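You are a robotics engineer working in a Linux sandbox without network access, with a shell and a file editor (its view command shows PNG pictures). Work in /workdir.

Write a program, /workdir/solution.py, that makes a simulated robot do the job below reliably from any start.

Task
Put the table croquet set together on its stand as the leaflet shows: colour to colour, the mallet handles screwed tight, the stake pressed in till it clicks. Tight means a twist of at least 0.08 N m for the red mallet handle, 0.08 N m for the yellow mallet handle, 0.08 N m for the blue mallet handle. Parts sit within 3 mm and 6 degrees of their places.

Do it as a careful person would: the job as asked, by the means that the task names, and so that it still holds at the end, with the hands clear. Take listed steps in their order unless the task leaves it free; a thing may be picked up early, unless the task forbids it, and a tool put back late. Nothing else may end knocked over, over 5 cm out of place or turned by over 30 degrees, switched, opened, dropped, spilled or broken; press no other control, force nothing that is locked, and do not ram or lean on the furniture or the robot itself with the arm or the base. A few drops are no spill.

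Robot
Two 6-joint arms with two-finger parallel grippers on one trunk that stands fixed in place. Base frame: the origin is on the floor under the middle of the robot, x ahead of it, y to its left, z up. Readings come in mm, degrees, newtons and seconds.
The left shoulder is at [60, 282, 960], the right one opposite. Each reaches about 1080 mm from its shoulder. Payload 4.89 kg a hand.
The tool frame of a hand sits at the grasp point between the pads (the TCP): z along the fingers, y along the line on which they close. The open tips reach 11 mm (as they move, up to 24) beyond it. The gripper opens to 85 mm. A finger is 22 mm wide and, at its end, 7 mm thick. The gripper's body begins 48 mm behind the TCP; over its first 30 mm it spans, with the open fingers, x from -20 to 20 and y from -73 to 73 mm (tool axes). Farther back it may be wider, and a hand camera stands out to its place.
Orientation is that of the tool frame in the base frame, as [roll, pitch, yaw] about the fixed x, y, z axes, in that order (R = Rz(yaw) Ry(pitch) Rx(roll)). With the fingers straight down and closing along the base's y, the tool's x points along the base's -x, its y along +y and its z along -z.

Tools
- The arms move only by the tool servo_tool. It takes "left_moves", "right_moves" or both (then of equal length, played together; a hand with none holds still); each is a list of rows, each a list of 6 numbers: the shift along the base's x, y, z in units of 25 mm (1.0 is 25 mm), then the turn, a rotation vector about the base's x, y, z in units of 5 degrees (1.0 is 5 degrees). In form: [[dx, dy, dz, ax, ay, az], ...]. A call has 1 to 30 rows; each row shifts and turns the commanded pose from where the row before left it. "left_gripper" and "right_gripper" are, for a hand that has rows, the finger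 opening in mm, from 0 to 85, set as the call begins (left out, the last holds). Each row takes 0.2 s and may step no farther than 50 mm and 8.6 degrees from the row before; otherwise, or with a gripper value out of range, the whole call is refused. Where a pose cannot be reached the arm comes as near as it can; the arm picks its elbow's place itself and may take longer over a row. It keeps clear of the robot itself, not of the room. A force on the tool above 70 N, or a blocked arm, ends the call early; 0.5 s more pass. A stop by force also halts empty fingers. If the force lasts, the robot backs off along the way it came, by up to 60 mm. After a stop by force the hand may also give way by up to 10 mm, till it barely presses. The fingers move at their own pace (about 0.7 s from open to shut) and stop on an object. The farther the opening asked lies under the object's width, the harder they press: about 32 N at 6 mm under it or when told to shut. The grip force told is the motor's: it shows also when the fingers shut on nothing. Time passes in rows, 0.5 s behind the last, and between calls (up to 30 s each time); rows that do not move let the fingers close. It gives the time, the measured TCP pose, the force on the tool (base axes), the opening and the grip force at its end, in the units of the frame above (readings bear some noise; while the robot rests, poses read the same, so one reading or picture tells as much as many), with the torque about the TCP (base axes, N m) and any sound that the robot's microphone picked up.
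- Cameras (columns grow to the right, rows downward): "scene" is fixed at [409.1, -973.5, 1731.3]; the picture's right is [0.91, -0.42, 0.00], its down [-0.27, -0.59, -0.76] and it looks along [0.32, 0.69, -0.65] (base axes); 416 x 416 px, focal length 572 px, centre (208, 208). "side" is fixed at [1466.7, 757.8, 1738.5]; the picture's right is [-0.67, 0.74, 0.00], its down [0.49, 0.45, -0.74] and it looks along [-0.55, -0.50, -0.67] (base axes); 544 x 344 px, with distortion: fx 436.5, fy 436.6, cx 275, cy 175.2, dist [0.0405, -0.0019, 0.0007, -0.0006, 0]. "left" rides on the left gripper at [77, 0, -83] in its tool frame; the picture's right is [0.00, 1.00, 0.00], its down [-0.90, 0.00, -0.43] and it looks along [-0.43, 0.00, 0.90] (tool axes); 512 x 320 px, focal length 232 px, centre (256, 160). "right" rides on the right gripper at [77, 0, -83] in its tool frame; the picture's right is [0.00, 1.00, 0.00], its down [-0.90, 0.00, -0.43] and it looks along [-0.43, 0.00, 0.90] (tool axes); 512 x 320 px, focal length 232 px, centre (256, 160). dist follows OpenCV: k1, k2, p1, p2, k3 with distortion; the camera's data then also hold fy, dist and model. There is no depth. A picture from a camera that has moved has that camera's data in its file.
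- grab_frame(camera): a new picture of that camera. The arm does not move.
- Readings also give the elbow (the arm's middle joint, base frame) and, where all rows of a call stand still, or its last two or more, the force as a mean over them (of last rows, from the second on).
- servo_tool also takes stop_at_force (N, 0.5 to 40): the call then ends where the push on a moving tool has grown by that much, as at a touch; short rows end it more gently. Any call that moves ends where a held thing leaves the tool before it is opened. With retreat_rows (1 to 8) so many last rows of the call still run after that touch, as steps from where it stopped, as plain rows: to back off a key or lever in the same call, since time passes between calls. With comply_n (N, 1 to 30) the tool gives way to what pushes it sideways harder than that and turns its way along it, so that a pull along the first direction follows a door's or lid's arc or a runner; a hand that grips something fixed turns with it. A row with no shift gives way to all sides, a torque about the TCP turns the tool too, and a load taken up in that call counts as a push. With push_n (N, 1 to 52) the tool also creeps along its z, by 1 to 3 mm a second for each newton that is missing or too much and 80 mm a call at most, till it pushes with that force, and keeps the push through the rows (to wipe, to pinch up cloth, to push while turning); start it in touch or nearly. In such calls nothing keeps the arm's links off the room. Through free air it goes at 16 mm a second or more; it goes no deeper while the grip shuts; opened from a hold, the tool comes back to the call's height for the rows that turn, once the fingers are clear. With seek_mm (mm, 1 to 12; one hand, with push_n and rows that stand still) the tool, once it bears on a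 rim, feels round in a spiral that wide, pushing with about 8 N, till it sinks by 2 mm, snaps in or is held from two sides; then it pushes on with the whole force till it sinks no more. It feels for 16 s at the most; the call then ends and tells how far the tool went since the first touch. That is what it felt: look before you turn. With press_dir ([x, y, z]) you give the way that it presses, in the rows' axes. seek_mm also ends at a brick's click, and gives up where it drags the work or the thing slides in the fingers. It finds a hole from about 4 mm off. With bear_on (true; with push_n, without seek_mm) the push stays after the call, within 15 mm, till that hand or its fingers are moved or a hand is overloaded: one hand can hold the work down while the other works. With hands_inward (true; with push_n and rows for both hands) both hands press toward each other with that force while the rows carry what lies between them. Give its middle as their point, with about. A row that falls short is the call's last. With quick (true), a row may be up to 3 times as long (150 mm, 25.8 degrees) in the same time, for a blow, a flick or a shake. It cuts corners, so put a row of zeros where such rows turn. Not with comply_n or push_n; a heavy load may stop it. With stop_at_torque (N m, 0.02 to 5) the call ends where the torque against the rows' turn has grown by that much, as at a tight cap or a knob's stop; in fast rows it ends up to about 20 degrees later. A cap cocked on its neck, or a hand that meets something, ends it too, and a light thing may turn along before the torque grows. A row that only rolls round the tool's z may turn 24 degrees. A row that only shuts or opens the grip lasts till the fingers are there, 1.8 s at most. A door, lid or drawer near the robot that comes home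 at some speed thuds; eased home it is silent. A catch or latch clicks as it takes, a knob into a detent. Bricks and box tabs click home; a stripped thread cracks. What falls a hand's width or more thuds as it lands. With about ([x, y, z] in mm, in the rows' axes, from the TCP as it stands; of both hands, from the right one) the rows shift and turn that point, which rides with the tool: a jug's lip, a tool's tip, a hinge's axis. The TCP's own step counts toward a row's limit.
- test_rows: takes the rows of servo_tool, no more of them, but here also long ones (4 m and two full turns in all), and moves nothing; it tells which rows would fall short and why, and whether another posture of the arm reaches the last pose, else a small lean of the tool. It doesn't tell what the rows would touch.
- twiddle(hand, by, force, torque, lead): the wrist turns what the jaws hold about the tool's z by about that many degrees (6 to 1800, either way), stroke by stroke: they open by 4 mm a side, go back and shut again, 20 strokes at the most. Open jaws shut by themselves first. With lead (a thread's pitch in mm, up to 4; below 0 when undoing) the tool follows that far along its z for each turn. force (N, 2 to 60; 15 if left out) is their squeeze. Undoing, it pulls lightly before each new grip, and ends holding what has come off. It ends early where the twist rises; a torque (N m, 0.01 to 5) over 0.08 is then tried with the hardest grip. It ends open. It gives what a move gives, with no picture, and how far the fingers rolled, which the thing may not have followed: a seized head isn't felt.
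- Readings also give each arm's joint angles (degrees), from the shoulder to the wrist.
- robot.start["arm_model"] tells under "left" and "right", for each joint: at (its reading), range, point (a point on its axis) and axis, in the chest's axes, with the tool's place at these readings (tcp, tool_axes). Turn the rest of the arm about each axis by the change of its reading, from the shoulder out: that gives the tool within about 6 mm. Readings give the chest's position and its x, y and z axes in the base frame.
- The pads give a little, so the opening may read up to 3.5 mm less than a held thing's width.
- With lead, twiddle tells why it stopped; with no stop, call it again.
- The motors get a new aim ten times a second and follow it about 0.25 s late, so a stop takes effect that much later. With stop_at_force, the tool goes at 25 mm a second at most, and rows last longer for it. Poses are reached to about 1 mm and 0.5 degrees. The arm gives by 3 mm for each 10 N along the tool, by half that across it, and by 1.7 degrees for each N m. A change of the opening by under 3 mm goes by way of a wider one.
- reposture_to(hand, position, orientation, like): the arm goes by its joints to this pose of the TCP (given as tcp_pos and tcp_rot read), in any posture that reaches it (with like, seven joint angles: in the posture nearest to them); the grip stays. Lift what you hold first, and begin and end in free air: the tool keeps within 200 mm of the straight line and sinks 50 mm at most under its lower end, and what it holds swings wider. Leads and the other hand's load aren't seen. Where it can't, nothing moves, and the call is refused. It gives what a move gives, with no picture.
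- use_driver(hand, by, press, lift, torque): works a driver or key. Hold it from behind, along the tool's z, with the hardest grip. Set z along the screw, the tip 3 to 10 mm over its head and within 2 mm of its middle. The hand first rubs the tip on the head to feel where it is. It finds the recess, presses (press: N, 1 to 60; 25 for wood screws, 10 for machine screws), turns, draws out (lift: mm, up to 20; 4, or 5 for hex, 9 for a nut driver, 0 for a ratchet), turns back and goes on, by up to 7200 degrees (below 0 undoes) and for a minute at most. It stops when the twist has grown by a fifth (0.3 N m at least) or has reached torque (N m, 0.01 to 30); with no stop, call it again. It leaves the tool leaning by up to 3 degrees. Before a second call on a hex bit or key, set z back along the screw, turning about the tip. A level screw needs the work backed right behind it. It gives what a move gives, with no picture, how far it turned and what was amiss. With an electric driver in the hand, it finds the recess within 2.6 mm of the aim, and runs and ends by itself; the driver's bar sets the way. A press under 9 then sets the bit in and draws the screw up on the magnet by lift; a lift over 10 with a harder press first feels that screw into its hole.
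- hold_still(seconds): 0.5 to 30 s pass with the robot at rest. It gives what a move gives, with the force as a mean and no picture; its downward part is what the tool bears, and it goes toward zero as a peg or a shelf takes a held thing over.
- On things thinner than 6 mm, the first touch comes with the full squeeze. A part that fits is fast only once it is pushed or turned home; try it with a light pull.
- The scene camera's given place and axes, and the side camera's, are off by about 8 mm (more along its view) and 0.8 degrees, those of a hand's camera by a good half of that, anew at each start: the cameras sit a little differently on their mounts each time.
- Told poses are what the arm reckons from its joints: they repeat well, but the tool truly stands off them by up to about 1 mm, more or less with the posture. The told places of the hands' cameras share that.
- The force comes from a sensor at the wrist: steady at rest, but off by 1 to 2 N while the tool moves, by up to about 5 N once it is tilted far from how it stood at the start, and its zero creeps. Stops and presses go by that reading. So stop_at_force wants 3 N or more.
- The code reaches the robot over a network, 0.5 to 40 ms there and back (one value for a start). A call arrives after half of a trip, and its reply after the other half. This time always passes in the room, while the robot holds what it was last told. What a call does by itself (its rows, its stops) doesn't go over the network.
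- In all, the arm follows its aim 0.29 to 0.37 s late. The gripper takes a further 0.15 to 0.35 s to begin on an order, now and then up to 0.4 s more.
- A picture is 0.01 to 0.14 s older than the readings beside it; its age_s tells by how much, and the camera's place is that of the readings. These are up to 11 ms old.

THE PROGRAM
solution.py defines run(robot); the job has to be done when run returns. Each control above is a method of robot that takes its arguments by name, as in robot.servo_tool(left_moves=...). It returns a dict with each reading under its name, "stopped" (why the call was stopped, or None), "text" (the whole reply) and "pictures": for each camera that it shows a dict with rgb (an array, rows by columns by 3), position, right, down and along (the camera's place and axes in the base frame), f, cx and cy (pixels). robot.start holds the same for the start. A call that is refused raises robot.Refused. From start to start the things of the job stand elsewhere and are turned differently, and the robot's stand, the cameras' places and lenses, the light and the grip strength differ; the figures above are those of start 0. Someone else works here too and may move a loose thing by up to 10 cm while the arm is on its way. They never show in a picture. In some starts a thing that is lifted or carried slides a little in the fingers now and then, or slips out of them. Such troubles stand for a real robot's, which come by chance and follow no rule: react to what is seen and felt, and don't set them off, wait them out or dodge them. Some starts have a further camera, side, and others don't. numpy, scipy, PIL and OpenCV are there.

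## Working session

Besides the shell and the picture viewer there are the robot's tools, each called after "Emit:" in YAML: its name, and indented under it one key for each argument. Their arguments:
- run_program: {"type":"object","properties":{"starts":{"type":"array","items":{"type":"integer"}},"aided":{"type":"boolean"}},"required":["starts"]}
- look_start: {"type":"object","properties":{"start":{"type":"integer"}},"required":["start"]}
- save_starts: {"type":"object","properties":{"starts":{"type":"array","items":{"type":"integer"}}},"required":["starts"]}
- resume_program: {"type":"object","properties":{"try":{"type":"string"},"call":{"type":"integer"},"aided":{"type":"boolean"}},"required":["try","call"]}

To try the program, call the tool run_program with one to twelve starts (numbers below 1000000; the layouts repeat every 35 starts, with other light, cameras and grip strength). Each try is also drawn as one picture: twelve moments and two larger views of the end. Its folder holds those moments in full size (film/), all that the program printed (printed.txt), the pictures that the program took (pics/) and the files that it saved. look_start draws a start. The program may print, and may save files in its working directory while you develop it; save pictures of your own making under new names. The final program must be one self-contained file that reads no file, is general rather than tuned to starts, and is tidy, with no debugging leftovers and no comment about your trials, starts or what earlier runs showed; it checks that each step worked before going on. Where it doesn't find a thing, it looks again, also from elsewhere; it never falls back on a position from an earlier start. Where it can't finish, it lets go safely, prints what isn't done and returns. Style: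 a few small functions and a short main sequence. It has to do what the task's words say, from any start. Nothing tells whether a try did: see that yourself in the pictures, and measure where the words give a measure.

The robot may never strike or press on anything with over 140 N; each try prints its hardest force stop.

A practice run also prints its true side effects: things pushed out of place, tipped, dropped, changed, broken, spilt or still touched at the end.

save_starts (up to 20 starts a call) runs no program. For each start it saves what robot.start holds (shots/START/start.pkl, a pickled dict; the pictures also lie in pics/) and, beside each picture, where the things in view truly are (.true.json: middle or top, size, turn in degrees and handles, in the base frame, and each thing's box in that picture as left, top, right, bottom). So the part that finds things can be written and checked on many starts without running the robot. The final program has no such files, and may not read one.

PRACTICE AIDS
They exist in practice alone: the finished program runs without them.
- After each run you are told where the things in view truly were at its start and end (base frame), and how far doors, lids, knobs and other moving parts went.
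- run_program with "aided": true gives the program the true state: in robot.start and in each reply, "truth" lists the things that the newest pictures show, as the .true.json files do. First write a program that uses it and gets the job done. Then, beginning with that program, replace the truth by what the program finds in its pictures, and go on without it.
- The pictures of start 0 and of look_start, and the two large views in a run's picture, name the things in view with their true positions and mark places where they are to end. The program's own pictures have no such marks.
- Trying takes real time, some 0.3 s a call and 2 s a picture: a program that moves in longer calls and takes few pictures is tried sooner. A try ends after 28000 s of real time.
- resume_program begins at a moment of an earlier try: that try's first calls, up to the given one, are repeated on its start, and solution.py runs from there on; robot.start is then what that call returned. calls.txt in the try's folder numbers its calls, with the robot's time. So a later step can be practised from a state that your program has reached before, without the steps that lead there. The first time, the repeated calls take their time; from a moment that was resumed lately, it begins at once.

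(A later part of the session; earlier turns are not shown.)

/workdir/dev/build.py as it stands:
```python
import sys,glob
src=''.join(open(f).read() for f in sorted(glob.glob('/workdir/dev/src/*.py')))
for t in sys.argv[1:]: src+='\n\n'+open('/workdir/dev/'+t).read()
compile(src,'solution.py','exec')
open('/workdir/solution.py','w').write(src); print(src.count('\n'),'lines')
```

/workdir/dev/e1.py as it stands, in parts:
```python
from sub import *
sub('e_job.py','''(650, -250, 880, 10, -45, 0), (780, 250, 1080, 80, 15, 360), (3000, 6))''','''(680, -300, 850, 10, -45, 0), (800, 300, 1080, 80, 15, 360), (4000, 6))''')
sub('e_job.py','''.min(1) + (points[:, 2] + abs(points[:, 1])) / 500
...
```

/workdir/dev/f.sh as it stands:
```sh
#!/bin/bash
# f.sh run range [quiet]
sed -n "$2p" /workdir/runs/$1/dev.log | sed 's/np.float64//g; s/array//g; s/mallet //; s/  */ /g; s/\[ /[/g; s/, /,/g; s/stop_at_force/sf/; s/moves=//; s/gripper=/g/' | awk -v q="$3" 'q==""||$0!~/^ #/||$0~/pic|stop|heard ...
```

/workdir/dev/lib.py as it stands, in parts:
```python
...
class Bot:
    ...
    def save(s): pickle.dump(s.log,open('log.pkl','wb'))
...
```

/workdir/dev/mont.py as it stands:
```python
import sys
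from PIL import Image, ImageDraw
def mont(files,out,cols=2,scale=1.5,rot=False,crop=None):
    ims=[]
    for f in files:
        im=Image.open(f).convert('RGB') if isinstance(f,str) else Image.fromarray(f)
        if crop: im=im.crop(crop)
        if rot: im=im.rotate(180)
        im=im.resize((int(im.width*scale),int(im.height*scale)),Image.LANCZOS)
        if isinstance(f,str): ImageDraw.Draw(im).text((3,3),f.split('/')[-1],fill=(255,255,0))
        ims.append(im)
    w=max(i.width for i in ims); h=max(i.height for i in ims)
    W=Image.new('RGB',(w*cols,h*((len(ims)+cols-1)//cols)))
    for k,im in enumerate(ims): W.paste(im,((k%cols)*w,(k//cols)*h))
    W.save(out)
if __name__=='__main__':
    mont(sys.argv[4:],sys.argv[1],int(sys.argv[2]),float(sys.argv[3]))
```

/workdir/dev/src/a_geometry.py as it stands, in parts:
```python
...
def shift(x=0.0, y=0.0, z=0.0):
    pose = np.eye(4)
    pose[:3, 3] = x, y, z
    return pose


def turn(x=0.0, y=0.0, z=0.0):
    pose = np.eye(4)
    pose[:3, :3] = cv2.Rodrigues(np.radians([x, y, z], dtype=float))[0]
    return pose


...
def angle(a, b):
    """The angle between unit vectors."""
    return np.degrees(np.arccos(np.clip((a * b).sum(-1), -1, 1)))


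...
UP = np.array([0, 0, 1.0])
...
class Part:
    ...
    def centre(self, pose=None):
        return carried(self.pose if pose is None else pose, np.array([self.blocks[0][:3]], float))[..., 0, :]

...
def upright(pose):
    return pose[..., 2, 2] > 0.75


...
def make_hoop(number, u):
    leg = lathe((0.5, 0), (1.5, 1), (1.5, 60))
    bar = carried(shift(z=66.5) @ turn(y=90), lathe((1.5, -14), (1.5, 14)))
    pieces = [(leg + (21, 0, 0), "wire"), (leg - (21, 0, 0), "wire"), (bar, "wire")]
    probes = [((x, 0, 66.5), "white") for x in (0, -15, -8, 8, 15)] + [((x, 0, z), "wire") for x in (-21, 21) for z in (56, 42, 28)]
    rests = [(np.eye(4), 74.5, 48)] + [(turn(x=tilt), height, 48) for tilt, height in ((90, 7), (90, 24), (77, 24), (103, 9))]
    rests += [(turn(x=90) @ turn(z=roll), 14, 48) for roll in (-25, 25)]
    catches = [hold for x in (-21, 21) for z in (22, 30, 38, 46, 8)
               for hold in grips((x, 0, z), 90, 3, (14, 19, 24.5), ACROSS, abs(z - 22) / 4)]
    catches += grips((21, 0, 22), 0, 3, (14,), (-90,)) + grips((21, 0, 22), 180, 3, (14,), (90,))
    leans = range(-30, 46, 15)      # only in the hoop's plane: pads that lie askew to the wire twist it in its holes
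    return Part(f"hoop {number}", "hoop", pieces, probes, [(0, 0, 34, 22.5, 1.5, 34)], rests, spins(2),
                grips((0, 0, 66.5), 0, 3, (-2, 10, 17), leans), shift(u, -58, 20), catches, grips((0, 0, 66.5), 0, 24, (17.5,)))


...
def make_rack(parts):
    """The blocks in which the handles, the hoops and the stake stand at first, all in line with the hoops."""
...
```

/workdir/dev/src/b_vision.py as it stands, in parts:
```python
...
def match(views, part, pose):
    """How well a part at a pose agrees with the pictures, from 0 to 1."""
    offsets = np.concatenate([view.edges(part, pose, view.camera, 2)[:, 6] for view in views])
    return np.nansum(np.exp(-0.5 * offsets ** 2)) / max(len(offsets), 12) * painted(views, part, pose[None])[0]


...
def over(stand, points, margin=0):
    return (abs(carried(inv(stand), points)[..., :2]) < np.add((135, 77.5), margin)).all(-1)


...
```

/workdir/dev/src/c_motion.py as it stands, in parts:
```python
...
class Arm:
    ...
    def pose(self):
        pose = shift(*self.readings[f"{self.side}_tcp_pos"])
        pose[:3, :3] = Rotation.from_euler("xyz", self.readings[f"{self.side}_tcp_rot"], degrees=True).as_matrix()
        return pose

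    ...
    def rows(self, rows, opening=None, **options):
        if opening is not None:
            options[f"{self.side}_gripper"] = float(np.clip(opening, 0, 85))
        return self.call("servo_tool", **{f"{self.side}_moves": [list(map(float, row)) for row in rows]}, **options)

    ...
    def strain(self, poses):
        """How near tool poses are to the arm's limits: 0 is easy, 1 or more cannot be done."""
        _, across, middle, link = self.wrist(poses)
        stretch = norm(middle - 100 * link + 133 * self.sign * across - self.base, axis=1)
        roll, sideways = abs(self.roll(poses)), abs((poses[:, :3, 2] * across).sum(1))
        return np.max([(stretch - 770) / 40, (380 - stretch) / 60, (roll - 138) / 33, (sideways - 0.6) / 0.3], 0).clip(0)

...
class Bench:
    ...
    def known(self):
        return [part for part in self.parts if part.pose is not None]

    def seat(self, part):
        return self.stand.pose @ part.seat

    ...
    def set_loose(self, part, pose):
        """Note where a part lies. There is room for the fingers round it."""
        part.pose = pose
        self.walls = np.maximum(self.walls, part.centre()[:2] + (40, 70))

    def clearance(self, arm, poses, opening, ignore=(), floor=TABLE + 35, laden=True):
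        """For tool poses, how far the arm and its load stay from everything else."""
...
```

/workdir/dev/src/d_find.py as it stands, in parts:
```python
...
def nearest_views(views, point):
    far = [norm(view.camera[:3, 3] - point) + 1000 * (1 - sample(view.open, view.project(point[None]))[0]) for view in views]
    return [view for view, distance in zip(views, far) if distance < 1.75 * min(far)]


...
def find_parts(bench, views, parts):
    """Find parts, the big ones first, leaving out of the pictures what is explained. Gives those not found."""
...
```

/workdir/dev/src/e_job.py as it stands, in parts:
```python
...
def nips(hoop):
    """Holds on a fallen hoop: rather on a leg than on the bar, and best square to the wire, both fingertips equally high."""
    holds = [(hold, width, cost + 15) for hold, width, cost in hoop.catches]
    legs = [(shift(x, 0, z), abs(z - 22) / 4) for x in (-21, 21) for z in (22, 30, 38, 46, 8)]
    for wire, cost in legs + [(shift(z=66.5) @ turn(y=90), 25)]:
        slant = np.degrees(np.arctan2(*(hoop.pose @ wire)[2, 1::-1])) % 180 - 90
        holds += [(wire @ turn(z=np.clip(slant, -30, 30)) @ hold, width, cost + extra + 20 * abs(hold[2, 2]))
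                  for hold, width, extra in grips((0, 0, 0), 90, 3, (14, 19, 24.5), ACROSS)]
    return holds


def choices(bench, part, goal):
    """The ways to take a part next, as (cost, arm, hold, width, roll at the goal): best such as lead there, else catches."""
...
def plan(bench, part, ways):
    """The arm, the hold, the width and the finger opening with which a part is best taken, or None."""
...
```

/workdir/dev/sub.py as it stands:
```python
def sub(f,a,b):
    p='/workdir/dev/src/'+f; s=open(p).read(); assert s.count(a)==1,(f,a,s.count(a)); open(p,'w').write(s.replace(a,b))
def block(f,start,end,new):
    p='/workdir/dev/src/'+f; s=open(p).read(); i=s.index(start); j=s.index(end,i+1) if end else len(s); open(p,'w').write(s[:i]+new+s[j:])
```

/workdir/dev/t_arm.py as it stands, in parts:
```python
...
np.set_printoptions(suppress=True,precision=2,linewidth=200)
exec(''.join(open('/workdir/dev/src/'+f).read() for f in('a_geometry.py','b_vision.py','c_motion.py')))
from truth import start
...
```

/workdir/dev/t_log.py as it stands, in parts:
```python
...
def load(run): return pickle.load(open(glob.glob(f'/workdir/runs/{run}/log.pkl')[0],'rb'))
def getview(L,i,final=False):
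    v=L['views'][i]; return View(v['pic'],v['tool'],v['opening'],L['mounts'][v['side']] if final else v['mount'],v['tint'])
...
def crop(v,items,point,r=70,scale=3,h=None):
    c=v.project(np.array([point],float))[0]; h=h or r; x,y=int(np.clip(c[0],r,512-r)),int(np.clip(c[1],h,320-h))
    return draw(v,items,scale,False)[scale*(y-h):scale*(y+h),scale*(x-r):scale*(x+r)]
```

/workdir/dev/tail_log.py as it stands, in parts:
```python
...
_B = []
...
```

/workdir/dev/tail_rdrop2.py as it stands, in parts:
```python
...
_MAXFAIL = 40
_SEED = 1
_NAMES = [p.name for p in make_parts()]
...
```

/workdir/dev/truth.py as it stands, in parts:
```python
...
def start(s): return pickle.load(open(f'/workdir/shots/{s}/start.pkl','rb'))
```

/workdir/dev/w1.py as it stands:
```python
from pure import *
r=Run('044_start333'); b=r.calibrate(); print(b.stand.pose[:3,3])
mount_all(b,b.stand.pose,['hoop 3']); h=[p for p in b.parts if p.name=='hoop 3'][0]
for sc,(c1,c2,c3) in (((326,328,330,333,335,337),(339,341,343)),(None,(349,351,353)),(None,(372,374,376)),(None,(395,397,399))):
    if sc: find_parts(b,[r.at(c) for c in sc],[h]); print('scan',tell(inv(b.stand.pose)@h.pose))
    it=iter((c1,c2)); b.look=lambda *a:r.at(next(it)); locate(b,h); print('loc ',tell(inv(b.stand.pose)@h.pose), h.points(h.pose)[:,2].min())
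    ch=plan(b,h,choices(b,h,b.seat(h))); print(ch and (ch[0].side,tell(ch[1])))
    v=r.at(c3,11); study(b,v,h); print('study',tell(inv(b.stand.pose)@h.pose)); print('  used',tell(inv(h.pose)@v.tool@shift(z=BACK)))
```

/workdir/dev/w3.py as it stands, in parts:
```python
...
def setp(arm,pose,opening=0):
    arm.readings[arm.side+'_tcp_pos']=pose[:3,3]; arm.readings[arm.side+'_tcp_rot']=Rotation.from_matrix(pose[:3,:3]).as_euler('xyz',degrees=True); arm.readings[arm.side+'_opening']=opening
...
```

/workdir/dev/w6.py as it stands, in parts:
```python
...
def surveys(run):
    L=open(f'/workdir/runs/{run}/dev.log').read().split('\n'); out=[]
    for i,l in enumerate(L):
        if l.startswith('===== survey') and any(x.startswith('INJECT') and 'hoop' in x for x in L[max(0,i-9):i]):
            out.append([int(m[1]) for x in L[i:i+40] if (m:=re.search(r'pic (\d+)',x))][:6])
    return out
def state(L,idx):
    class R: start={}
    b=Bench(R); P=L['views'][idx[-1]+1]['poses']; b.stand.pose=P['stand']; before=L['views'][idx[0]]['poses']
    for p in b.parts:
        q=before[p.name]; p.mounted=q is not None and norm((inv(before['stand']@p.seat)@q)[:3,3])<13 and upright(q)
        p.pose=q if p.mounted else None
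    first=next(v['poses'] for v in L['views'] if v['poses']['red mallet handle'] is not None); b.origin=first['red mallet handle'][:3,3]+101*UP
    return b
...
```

View /tmp/a.png

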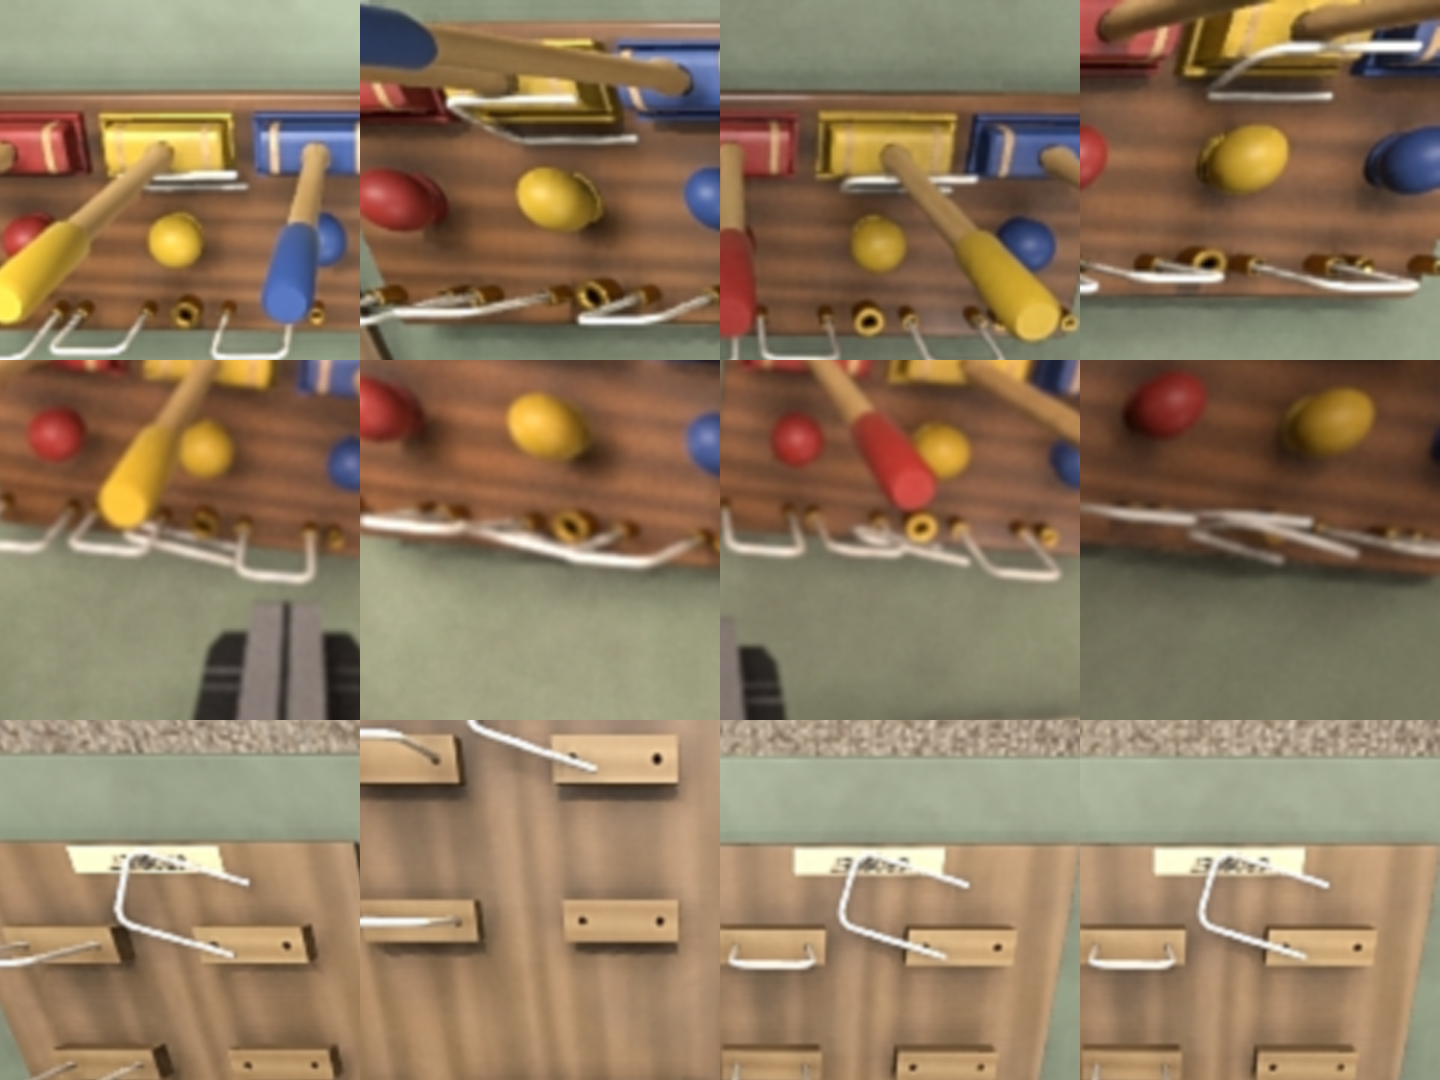

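```bash
cd /workdir/dev; python3 - <<'E'
from sub import *
sub('a_geometry.py','''    rests += [(turn(x=90) @ turn(z=roll), 14, 48) for roll in (-25, 25)]
''','''    rests += [(turn(x=90) @ turn(z=s * roll), height, 48) for roll, height in ((25, 14), (72, 23)) for s in (-1, 1)]
''')
sub('e_job.py','''        holds += [(wire @ turn(z=np.clip(slant, -30, 30)) @ hold,''','''        most = 90 if (hoop.pose @ wire)[2, 3] > hoop.centre()[2] else 30     # a low wire has the rest of the hoop over it
        holds += [(wire @ turn(z=np.clip(slant, -most, most)) @ hold,''')
E
cat >> w6.py <<'E'
        for p in b.known():
            if p.kind=='hoop' and not upright(p.pose):
                first=next(v['poses'] for v in L['views'] if v['poses']['stake'] is not None); keep={q:(q.pose,q.mounted) for q in b.parts}
                for q in b.parts: q.pose,q.mounted=first[q.name],False
                b.rack=make_rack(b.known())
                for q in b.parts: q.pose,q.mounted=keep[q]
                from w3 import setp
                for a in b.arms: setp(a,a.home)
                b.set_loose(p,p.pose); t=time.process_time(); ch=plan(b,p,choices(b,p,b.seat(p)))
                print('    ',p.centre().round(),'x.z %.2f z.z %.2f'%(p.pose[2,0],p.pose[2,2]),'score %.2f'%match(nearest_views(vs,p.centre()),p,p.pose),ch and (ch[0].side,ch[1][:3,3].round(),'lean',angle((p.pose@ch[1])[:3,2],-UP).round()),f'{time.process_time()-t:.0f}s')
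E
export OMP_NUM_THREADS=1 OPENBLAS_NUM_THREADS=1; R1="043_start400 043_start402 043_start404 043_start406 043_start408 043_start410"; R2="043_start412 043_start414 043_start416 043_start418 043_start419 043_start421"; (python3 w6.py $R1 > /tmp/o1 & python3 w6.py $R2 > /tmp/o2; wait); cat /tmp/o1 /tmp/o2 | sed 's/missing \[\] //; s/unfound \[\] //; s/phantom \[\] //; s/array//'
```

```text
043_start400 58 12s
     [625. 222. 747.] x.z 0.12 z.z -0.05 score 0.96 ('left', ([23., 19., 22.]), 'lean', 3.0) 0s
043_start400 102 3s
     [ 716. -303.  750.] x.z -0.00 z.z 0.00 score 0.94 ('right', ([21., 24., 22.]), 'lean', 0.0) 0s
043_start402 76 unfound [([598.0, 40.0, 742.0], 90)] phantom [([965., 453., 763.])] 11s
     [965. 453. 763.] x.z 0.88 z.z -0.01 score 0.49 ('left', ([33.,  7., 22.]), 'lean', 1.0) 0s
043_start402 101 1s
043_start404 42 11s
     [ 622. -228.  749.] x.z 0.02 z.z -0.18 score 0.85 ('right', ([21., 19., 22.]), 'lean', 10.0) 0s
043_start404 61 5s
     [ 676. -240.  756.] x.z -0.00 z.z -0.22 score 0.80 ('right', ([-21.,  14.,   8.]), 'lean', 13.0) 2s
043_start406 50 12s
     [794. -10. 762.] x.z 0.00 z.z 0.00 score 0.74 ('left', ([-21.,  24.,  38.]), 'lean', 0.0) 2s
043_start406 96 unfound [([1010.0, -695.0, 2.0], 90)] phantom [([549., 582., 761.])] 7s
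     [794.  -9. 762.] x.z 0.00 z.z 0.00 score 0.74 ('left', ([-21.,  24.,  38.]), 'lean', 0.0) 2s
     [549. 582. 761.] x.z -0.96 z.z 0.04 score 0.40 ('left', ([ -7., -12.,  68.]), 'lean', 76.0) 1s
043_start408 52 10s
     [662.  -9. 774.] x.z -0.00 z.z -0.00 score 0.81 ('right', ([21., 19.,  8.]), 'lean', 0.0) 0s
043_start408 69 5s
     [872.  51. 753.] x.z -0.42 z.z -0.00 score 0.83 ('left', ([-31.,  22.,  22.]), 'lean', 0.0) 1s
043_start410 49 11s
     [ 928. -111.  743.] x.z -0.00 z.z 0.00 score 0.93 None 1s
043_start410 107 7s
     [ 752. -247.  758.] x.z -0.00 z.z 0.22 score 0.82 ('right', ([-21.,  24.,   8.]), 'lean', 13.0) 1s
     [ 928. -111.  743.] x.z 0.00 z.z 0.00 score 0.92 None 1s
043_start412 74 8s
043_start412 87 5s
     [717.  11. 780.] x.z -0.95 z.z -0.00 score 0.38 ('right', ([-27.,  11.,  15.]), 'lean', 50.0) 3s
043_start414 63 12s
043_start414 76 4s
     [ 647. -282.  757.] x.z 0.00 z.z 0.22 score 0.79 ('right', ([-21.,  24.,  30.]), 'lean', 13.0) 1s
043_start416 63 11s
     [ 594. -250.  746.] x.z 0.17 z.z 0.15 score 0.84 ('right', ([24., 19., 30.]), 'lean', 9.0) 0s
043_start416 81 1s
043_start418 51 13s
     [ 656. -372.  757.] x.z 0.42 z.z -0.00 score 0.70 ('right', ([27., 13., 46.]), 'lean', 0.0) 0s
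043_start418 77 5s
     [ 821. -607.  744.] x.z 0.00 z.z 0.00 score 0.96 ('right', ([21., 24., 22.]), 'lean', 0.0) 0s
043_start419 50 9s
     [ 635. -165.  750.] x.z 0.02 z.z -0.18 score 0.94 ('right', ([21., 19., 22.]), 'lean', 10.0) 0s
043_start419 69 1s
043_start421 44 unfound [([678.0, -345.0, 782.0], 2)] phantom [([ 627., -318.,  764.])] 7s
     [ 627. -318.  764.] x.z 1.00 z.z -0.00 score 0.31 ('right', ([35.,  0., 22.]), 'lean', 0.0) 0s
043_start421 56 4s
     [816.  36. 783.] x.z 0.95 z.z -0.00 score 0.38 ('left', ([34.,  4., 38.]), 'lean', 0.0) 0s
```

```bash
cd /workdir/dev; python3 - <<'E'
from sub import *
block('d_find.py','''        """For lying on its side''','''    stand = None if''','''        """For lying on its side, for a place that misled before, and for standing where nothing holds it up."""
        middles, standing = part.centre(poses), upright(poses)
        misled = np.any([norm(middles - point, axis=-1) < 20 for kind, point in bench.mirages if kind == part.kind], 0)
        unheld = standing > (bench.origin is None or norm(middles - bench.origin, axis=-1) < 270)
        if part.kind in ("handle", "stake"):    # the stand has wood and all the colours side by side
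            misled = misled | over(stand, middles.reshape(-1, 3)).reshape(standing.shape)
        if part.kind == "hoop":                 # on its edge, it has to lean on something on the stand
            unheld = unheld | ((abs(poses[..., 2, 0]) > 0.75) > over(stand, middles.reshape(-1, 3), 15).reshape(standing.shape))
        return 0.2 * ~standing + 0.4 * misled + {"hoop": 5, "stake": 0.3}.get(part.kind, 0) * unheld

''')
E
sed -n '/^def search/,/^def calibrate/p' src/d_find.py; cat > w8.py <<'E'
from w6 import *
from w3 import setp
L=load('043_start410'); idx=surveys('043_start410')[0]; b=state(L,idx); vs=[getview(L,i) for i in idx]
find_parts(b,vs,[p for p in b.parts if not p.mounted]); p=next(p for p in b.known() if p.kind=='hoop' and not upright(p.pose))
for a in b.arms: setp(a,a.home)
b.set_loose(p,p.pose); print(p.pose.round(2).tolist(),b.walls)
for h,w,c in nips(p):
    if abs(h[2,1])>0.5 or abs(h[2,3]-22)<14:
        for tw in p.twins:
            t=p.pose@tw@h; st=np.array([t,t@shift(z=-35),t@shift(z=-70),shift(z=45)@t]); s=b.right.strain(st).max()
            if s<1.3 and norm(h[:3,3]-(h@shift(z=24.5))[:3,3])>0 and abs((t@shift(z=24.5))[2,3]-743)<1 : print(h[:3,3].round(),angle(t[:3,2],-UP).round(),round(s,2),b.clearance(b.right,st,11,[p],741.5,False))
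E
python3 w8.py | sort -u | head -30
```

```text
def search(bench, views, part):
    """The best pose at which pictures show a part, and its score."""
    def doubt(poses):
        """For lying on its side, for a place that misled before, and for standing where nothing holds it up."""
        middles, standing = part.centre(poses), upright(poses)
        misled = np.any([norm(middles - point, axis=-1) < 20 for kind, point in bench.mirages if kind == part.kind], 0)
        unheld = standing > (bench.origin is None or norm(middles - bench.origin, axis=-1) < 270)
        if part.kind in ("handle", "stake"):    # the stand has wood and all the colours side by side
            misled = misled | over(stand, middles.reshape(-1, 3)).reshape(standing.shape)
        if part.kind == "hoop":                 # on its edge, it has to lean on something on the stand
            unheld = unheld | ((abs(poses[..., 2, 0]) > 0.75) > over(stand, middles.reshape(-1, 3), 15).reshape(standing.shape))
        return 0.2 * ~standing + 0.4 * misled + {"hoop": 5, "stake": 0.3}.get(part.kind, 0) * unheld

    stand = None if part is bench.stand else bench.stand.pose
    rough = itertools.islice(guesses(views, part, stand, doubt), 14 if part.kind == "hoop" else 6)
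    return max((refine(nearest_views(views, part.anchor(guess)), part, guess) for guess in rough),
               key=lambda found: (found[1] > enough(part), found[1] - doubt(found[0])), default=(None, 0))


def calibrate(bench, arm, far):
[  6. -24.  66.] 15.0 1.08 [-28.6   3.9  14.3   8.5]
[ -0. -24.  66.] 0.0 0.47 [-17.4  12.9  13.4  13.3]
[ -6. -24.  66.] 15.0 0.01 [-0.7 26.1 43.6 28.9]
[ 0. 24. 67.] 0.0 0.47 [-17.4  12.8  13.3  13.3]
[ 21. -21.  20.] 30.0 1.08 [-56.3 -44.8 -47.9 -44.2]
[ 21. -21.  34.] 30.0 1.07 [-49.6 -46.2 -49.  -42. ]
[ 21. -21.  34.] 30.0 1.07 [-49.6 -46.2 -49.1 -42. ]
[ 21. -24.  14.] 15.0 1.07 [-50.2 -19.2  15.4 -10.2]
[ 21. -24.  28.] 15.0 1.07 [-46.9 -15.3   9.6  -7.1]
[ 6. 24. 67.] 15.0 0.0 [-0.7 26.1 43.6 28.9]
[-12. -21.  66.] 30.0 0.0 [-9.4 25.7 55.3 31.6]
[-21.  21.  20.] 30.0 0.0 [-56.3 -44.8 -47.9 -44.2]
[-21.  21.  34.] 30.0 0.0 [-49.6 -46.2 -49.  -42. ]
[-21.  21.  34.] 30.0 0.0 [-49.6 -46.2 -49.1 -42. ]
[-21.  24.  14.] 15.0 0.26 [-50.2 -19.2 -25.9 -10.2]
[-21.  24.  28.] 15.0 0.0 [-46.9 -30.9 -30.  -21.8]
[-21. -21.  20.] 30.0 1.16 [-18.6  -8.8  -8.7  -7.2]
[-21. -21.  34.] 30.0 1.15 [-17.5  -8.5  -8.7  -7.3]
[-21. -24.  14.] 15.0 1.15 [-13.2   1.4  28.3   7.6]
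[-21. -24.  28.] 15.0 1.15 [-13.7   3.1  22.5  10. ]
[-21. -24.  30.] 0.0 1.24 [-20.5  -4.7  11.   -0.2]
[-6. 24. 67.] 15.0 1.08 [-28.6   3.9  14.3   8.5]
[12. 21. 67.] 30.0 0.0 [-9.4 25.7 55.3 31.6]
[21. 21. 20.] 30.0 0.0 [-18.6  -8.8  -8.7  -7.2]
[21. 21. 34.] 30.0 0.0 [-17.5  -8.5  -8.7  -7.3]
[21. 24. 14.] 15.0 0.0 [-13.2   1.4   7.3   7.6]
[21. 24. 28.] 15.0 0.0 [-13.7   3.1   6.6   8.4]
[21. 24. 30.] 0.0 1.24 [-0.1 17.7 17.7 17.7]
[[0.11, 0.0, -0.99, 961.57], [-0.99, 0.0, -0.11, -107.19], [-0.0, 1.0, 0.0, 743.15], [0.0, 0.0, 0.0, 1.0]] [967.8 625. ]
```

```bash
cd /workdir/dev; grep -n "push_n" ../runs/036_start237/dev.log | head -2 | cut -c1-60; n=$(grep -n "push_n" ../runs/036_start237/dev.log | head -1 | cut -d: -f1); W=170 ./f.sh 036_start237 $((n-5)),$((n+5)); k=$(sed -n "$((n-5)),${n}p" ../runs/036_start237/dev.log | grep -o "pic [0-9]*" | cut -d' ' -f2); python3 - $k <<'E'
from t_log import *
from PIL import Image
k=int(sys.argv[1]); rows=[]
for run,i in (('043_start406',58),('036_start237',k)):
    L=load(run); ims=[]
    for j in (i-2,i-1,i):
        v=getview(L,j); c=(getview(L,i).tool@shift(z=94))[:3,3]; ims.append(crop(v,[],c,80,3))
    rows.append(np.hstack(ims))
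Image.fromarray(np.vstack(rows)).save('/tmp/a.png')
E
```

```text
269:   #141 t369  Lmoves=3 push_n=12 -> [890.6, 119.2, 783.3
270:   #142 t371  Lmoves=8 push_n=12 Lgripper=2.0 -> [891.0,
 #137 t363 L8 Lg11.0 -> [891.0,119.6,857.3] [180,0,179] F [1.0,0.1,0.6] o 10.8
 #138 pic 39 left
study hoop 3 at [887. 99. 763.] err [0.5 -0.4 0.9] tilt 90.1/90 dyaw 0.2 
 #139 t364 L4 -> [890.4,119.1,827.1] [180,0,179] F [0.7,0.0,0.9] o 10.8
 #140 t367 L5 sf=6 -> [890.7,119.3,783.4] [180,0,179] F [0.7,-0.1,1.3] o 10.8 stopped in row 5 (left hand): the force on the tool changed by as much as was asked; the com
 #141 t369 L3 push_n=12 -> [890.6,119.2,783.3] [180,0,179] F [-2.1,0.6,10.8] o 10.8
 #142 t371 L8 push_n=12 Lg2.0 -> [891.0,118.4,783.3] [-180,0,179] F [-0.8,-1.0,12.5] o 3.3
grasp hoop 3 tare -0.9 o 3.3 [2.1s]
 #143 t372 L5 -> [890.9,119.5,787.3] [-180,0,179] F [1.4,0.2,0.2] o 2.0 stopped in row 4 (left hand): the held thing left the tool; the commanded pose is now the measured
FAILED it slipped out of the fingers
===== recover hoop 3 real 549
```

View /tmp/a.png

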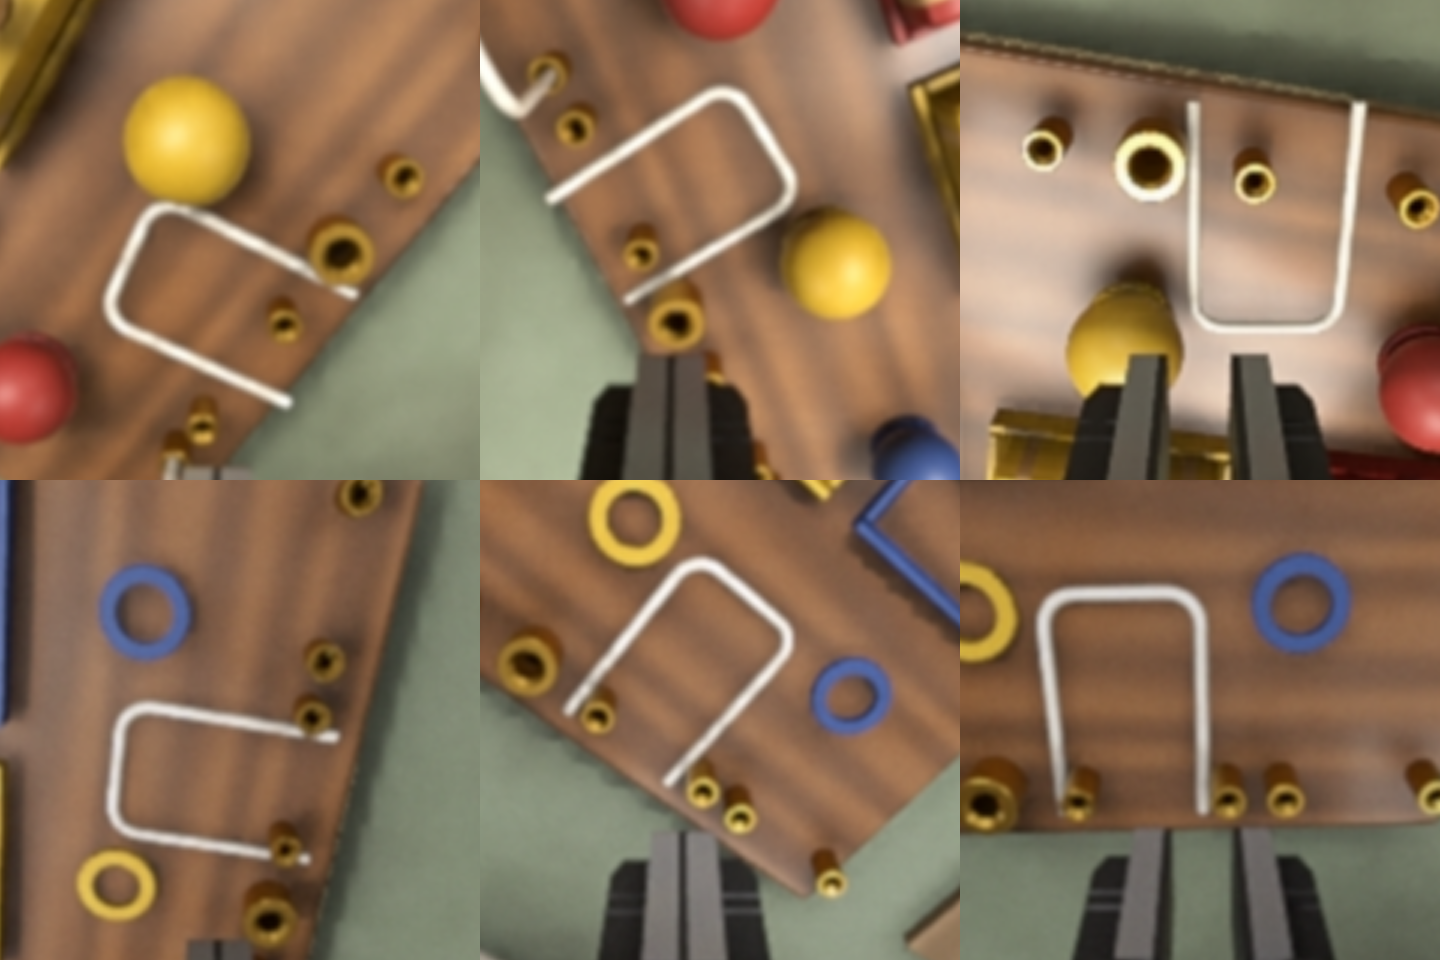

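```bash
cd /workdir/dev; export OMP_NUM_THREADS=1 OPENBLAS_NUM_THREADS=1; R1="043_start402 043_start406 043_start408"; R2="043_start412 043_start418 043_start421"; (python3 w6.py $R1 > /tmp/o1 & python3 w6.py $R2 > /tmp/o2; wait); cat /tmp/o1 /tmp/o2 | sed 's/missing \[\] //; s/unfound \[\] //; s/phantom \[\] //; s/array//'; python3 w2.py | grep -v roll | cut -c1-200; python3 w1.py | grep "^(" 
```

```text
043_start402 76 unfound [([598.0, 40.0, 742.0], 90)] phantom [([586.,  29., 743.])] 10s
     [586.  29. 743.] x.z 0.00 z.z 0.00 score 0.33 ('left', ([21., 24., 22.]), 'lean', 0.0) 0s
043_start402 101 1s
043_start406 50 11s
     [794. -10. 762.] x.z 0.00 z.z 0.00 score 0.74 ('left', ([-21.,  24.,  38.]), 'lean', 0.0) 3s
043_start406 96 unfound [([1010.0, -695.0, 2.0], 90)] phantom [([541., 605., 747.])] 8s
     [794.  -9. 762.] x.z 0.00 z.z 0.00 score 0.74 ('left', ([-21.,  24.,  38.]), 'lean', 0.0) 3s
     [541. 605. 747.] x.z 0.00 z.z 0.00 score 0.34 None 2s
043_start408 52 9s
     [662.  -9. 774.] x.z -0.00 z.z -0.00 score 0.81 ('right', ([21., 19.,  8.]), 'lean', 0.0) 0s
043_start408 69 5s
     [872.  51. 753.] x.z -0.42 z.z -0.00 score 0.83 ('left', ([-31.,  22.,  22.]), 'lean', 0.0) 1s
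043_start412 74 8s
043_start412 87 5s
     [717.  11. 780.] x.z -0.95 z.z -0.00 score 0.38 ('right', ([-27.,  11.,  15.]), 'lean', 50.0) 3s
043_start418 51 unfound [([656.0, -371.0, 757.0], 91)] phantom [([ 665., -384.,  782.])] 12s
043_start418 77 5s
     [ 821. -607.  744.] x.z 0.00 z.z 0.00 score 0.96 ('right', ([21., 24., 22.]), 'lean', 0.0) 0s
043_start421 44 8s
043_start421 56 5s
     [816.  36. 783.] x.z 0.95 z.z -0.00 score 0.38 ('left', ([34.,  4., 38.]), 'lean', 0.0) 0s
[] [('hoop 1', array([751., -22., 752.])), ('hoop 2', array([ 722., -141.,  782.])), ('hoop 3', array([ 808., -243.,  782.])), ('hoop 4', array([ 733., -250.,  782.])), ('stake', array([ 923., -268., 
[] [('hoop 3', array([751., -22., 752.])), ('hoop 4', array([ 688., -182.,  750.])), ('stake', array([ 923., -268.,  803.]))]
loc  p [-113.9  -85.5   12.1] x [0.16, 0.87, 0.47] z [0.98, -0.18, -0.0] 740.558722371091
 level ('right', 'p [ 0.  24.5 66.6] x [1.0, -0.0, -0.0] z [-0.0, -1.0, -0.0]')
loc  p [-114.   -85.6   12.1] x [0.17, 0.87, 0.47] z [0.98, -0.19, -0.0] 740.6598842952327
 level ('right', 'p [ 0.  24.5 66.5] x [1.0, -0.0, -0.0] z [-0.0, -1.0, -0.0]')
loc  p [-113.9  -85.5   11.7] x [0.16, 0.87, 0.47] z [0.98, -0.19, 0.0] 740.335982431085
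 level ('right', 'p [ 0.  24.5 66.5] x [1.0, -0.0, 0.0] z [-0.0, -1.0, -0.0]')
('left', 'p [20.9 24.5 38. ] x [0.0, -0.0, 1.0] z [0.0, -1.0, -0.0]')
('left', 'p [20.3 24.5 38. ] x [0.0, -0.0, 1.0] z [0.03, -1.0, -0.0]')
('left', 'p [20.9 24.5 38. ] x [0.0, -0.0, 1.0] z [0.0, -1.0, -0.0]')
('left', 'p [20.7 24.5 30. ] x [0.0, -0.0, 1.0] z [0.01, -1.0, -0.0]')
```

```bash
cd /workdir/dev; sed "s/_DROP = .*/_DROP = ['hoop 1', 'hoop 3', 'hoop 4']/; s/_SEED = 1/_SEED = 2/" tail_rdrop2.py > tail_rdrop3.py; cat >> tail_rdrop3.py <<'E'
_nips, _put_down, _BAR = nips, put_down, []
def nips(hoop):
    holds = _nips(hoop)
    if not _BAR and not hoop.failures > 2 and int(abs(_B[0].left.robot.start['left_tcp_pos'][0]) * 10) % 3 == 0:
        return [(h, w, c - 40 * (abs(h[2, 1]) > 0.5)) for h, w, c in holds]
    return holds
def put_down(bench, arm):
    _BAR.append(1); _put_down(bench, arm)
E
python3 build.py tail_log.py tail_job.py tail_rdrop3.py; python3 -c "
import sys; sys.path.insert(0,'/workdir'); import os; os.chdir('/tmp'); import solution; print('ok')"
```

```text
1696 lines
ok
```

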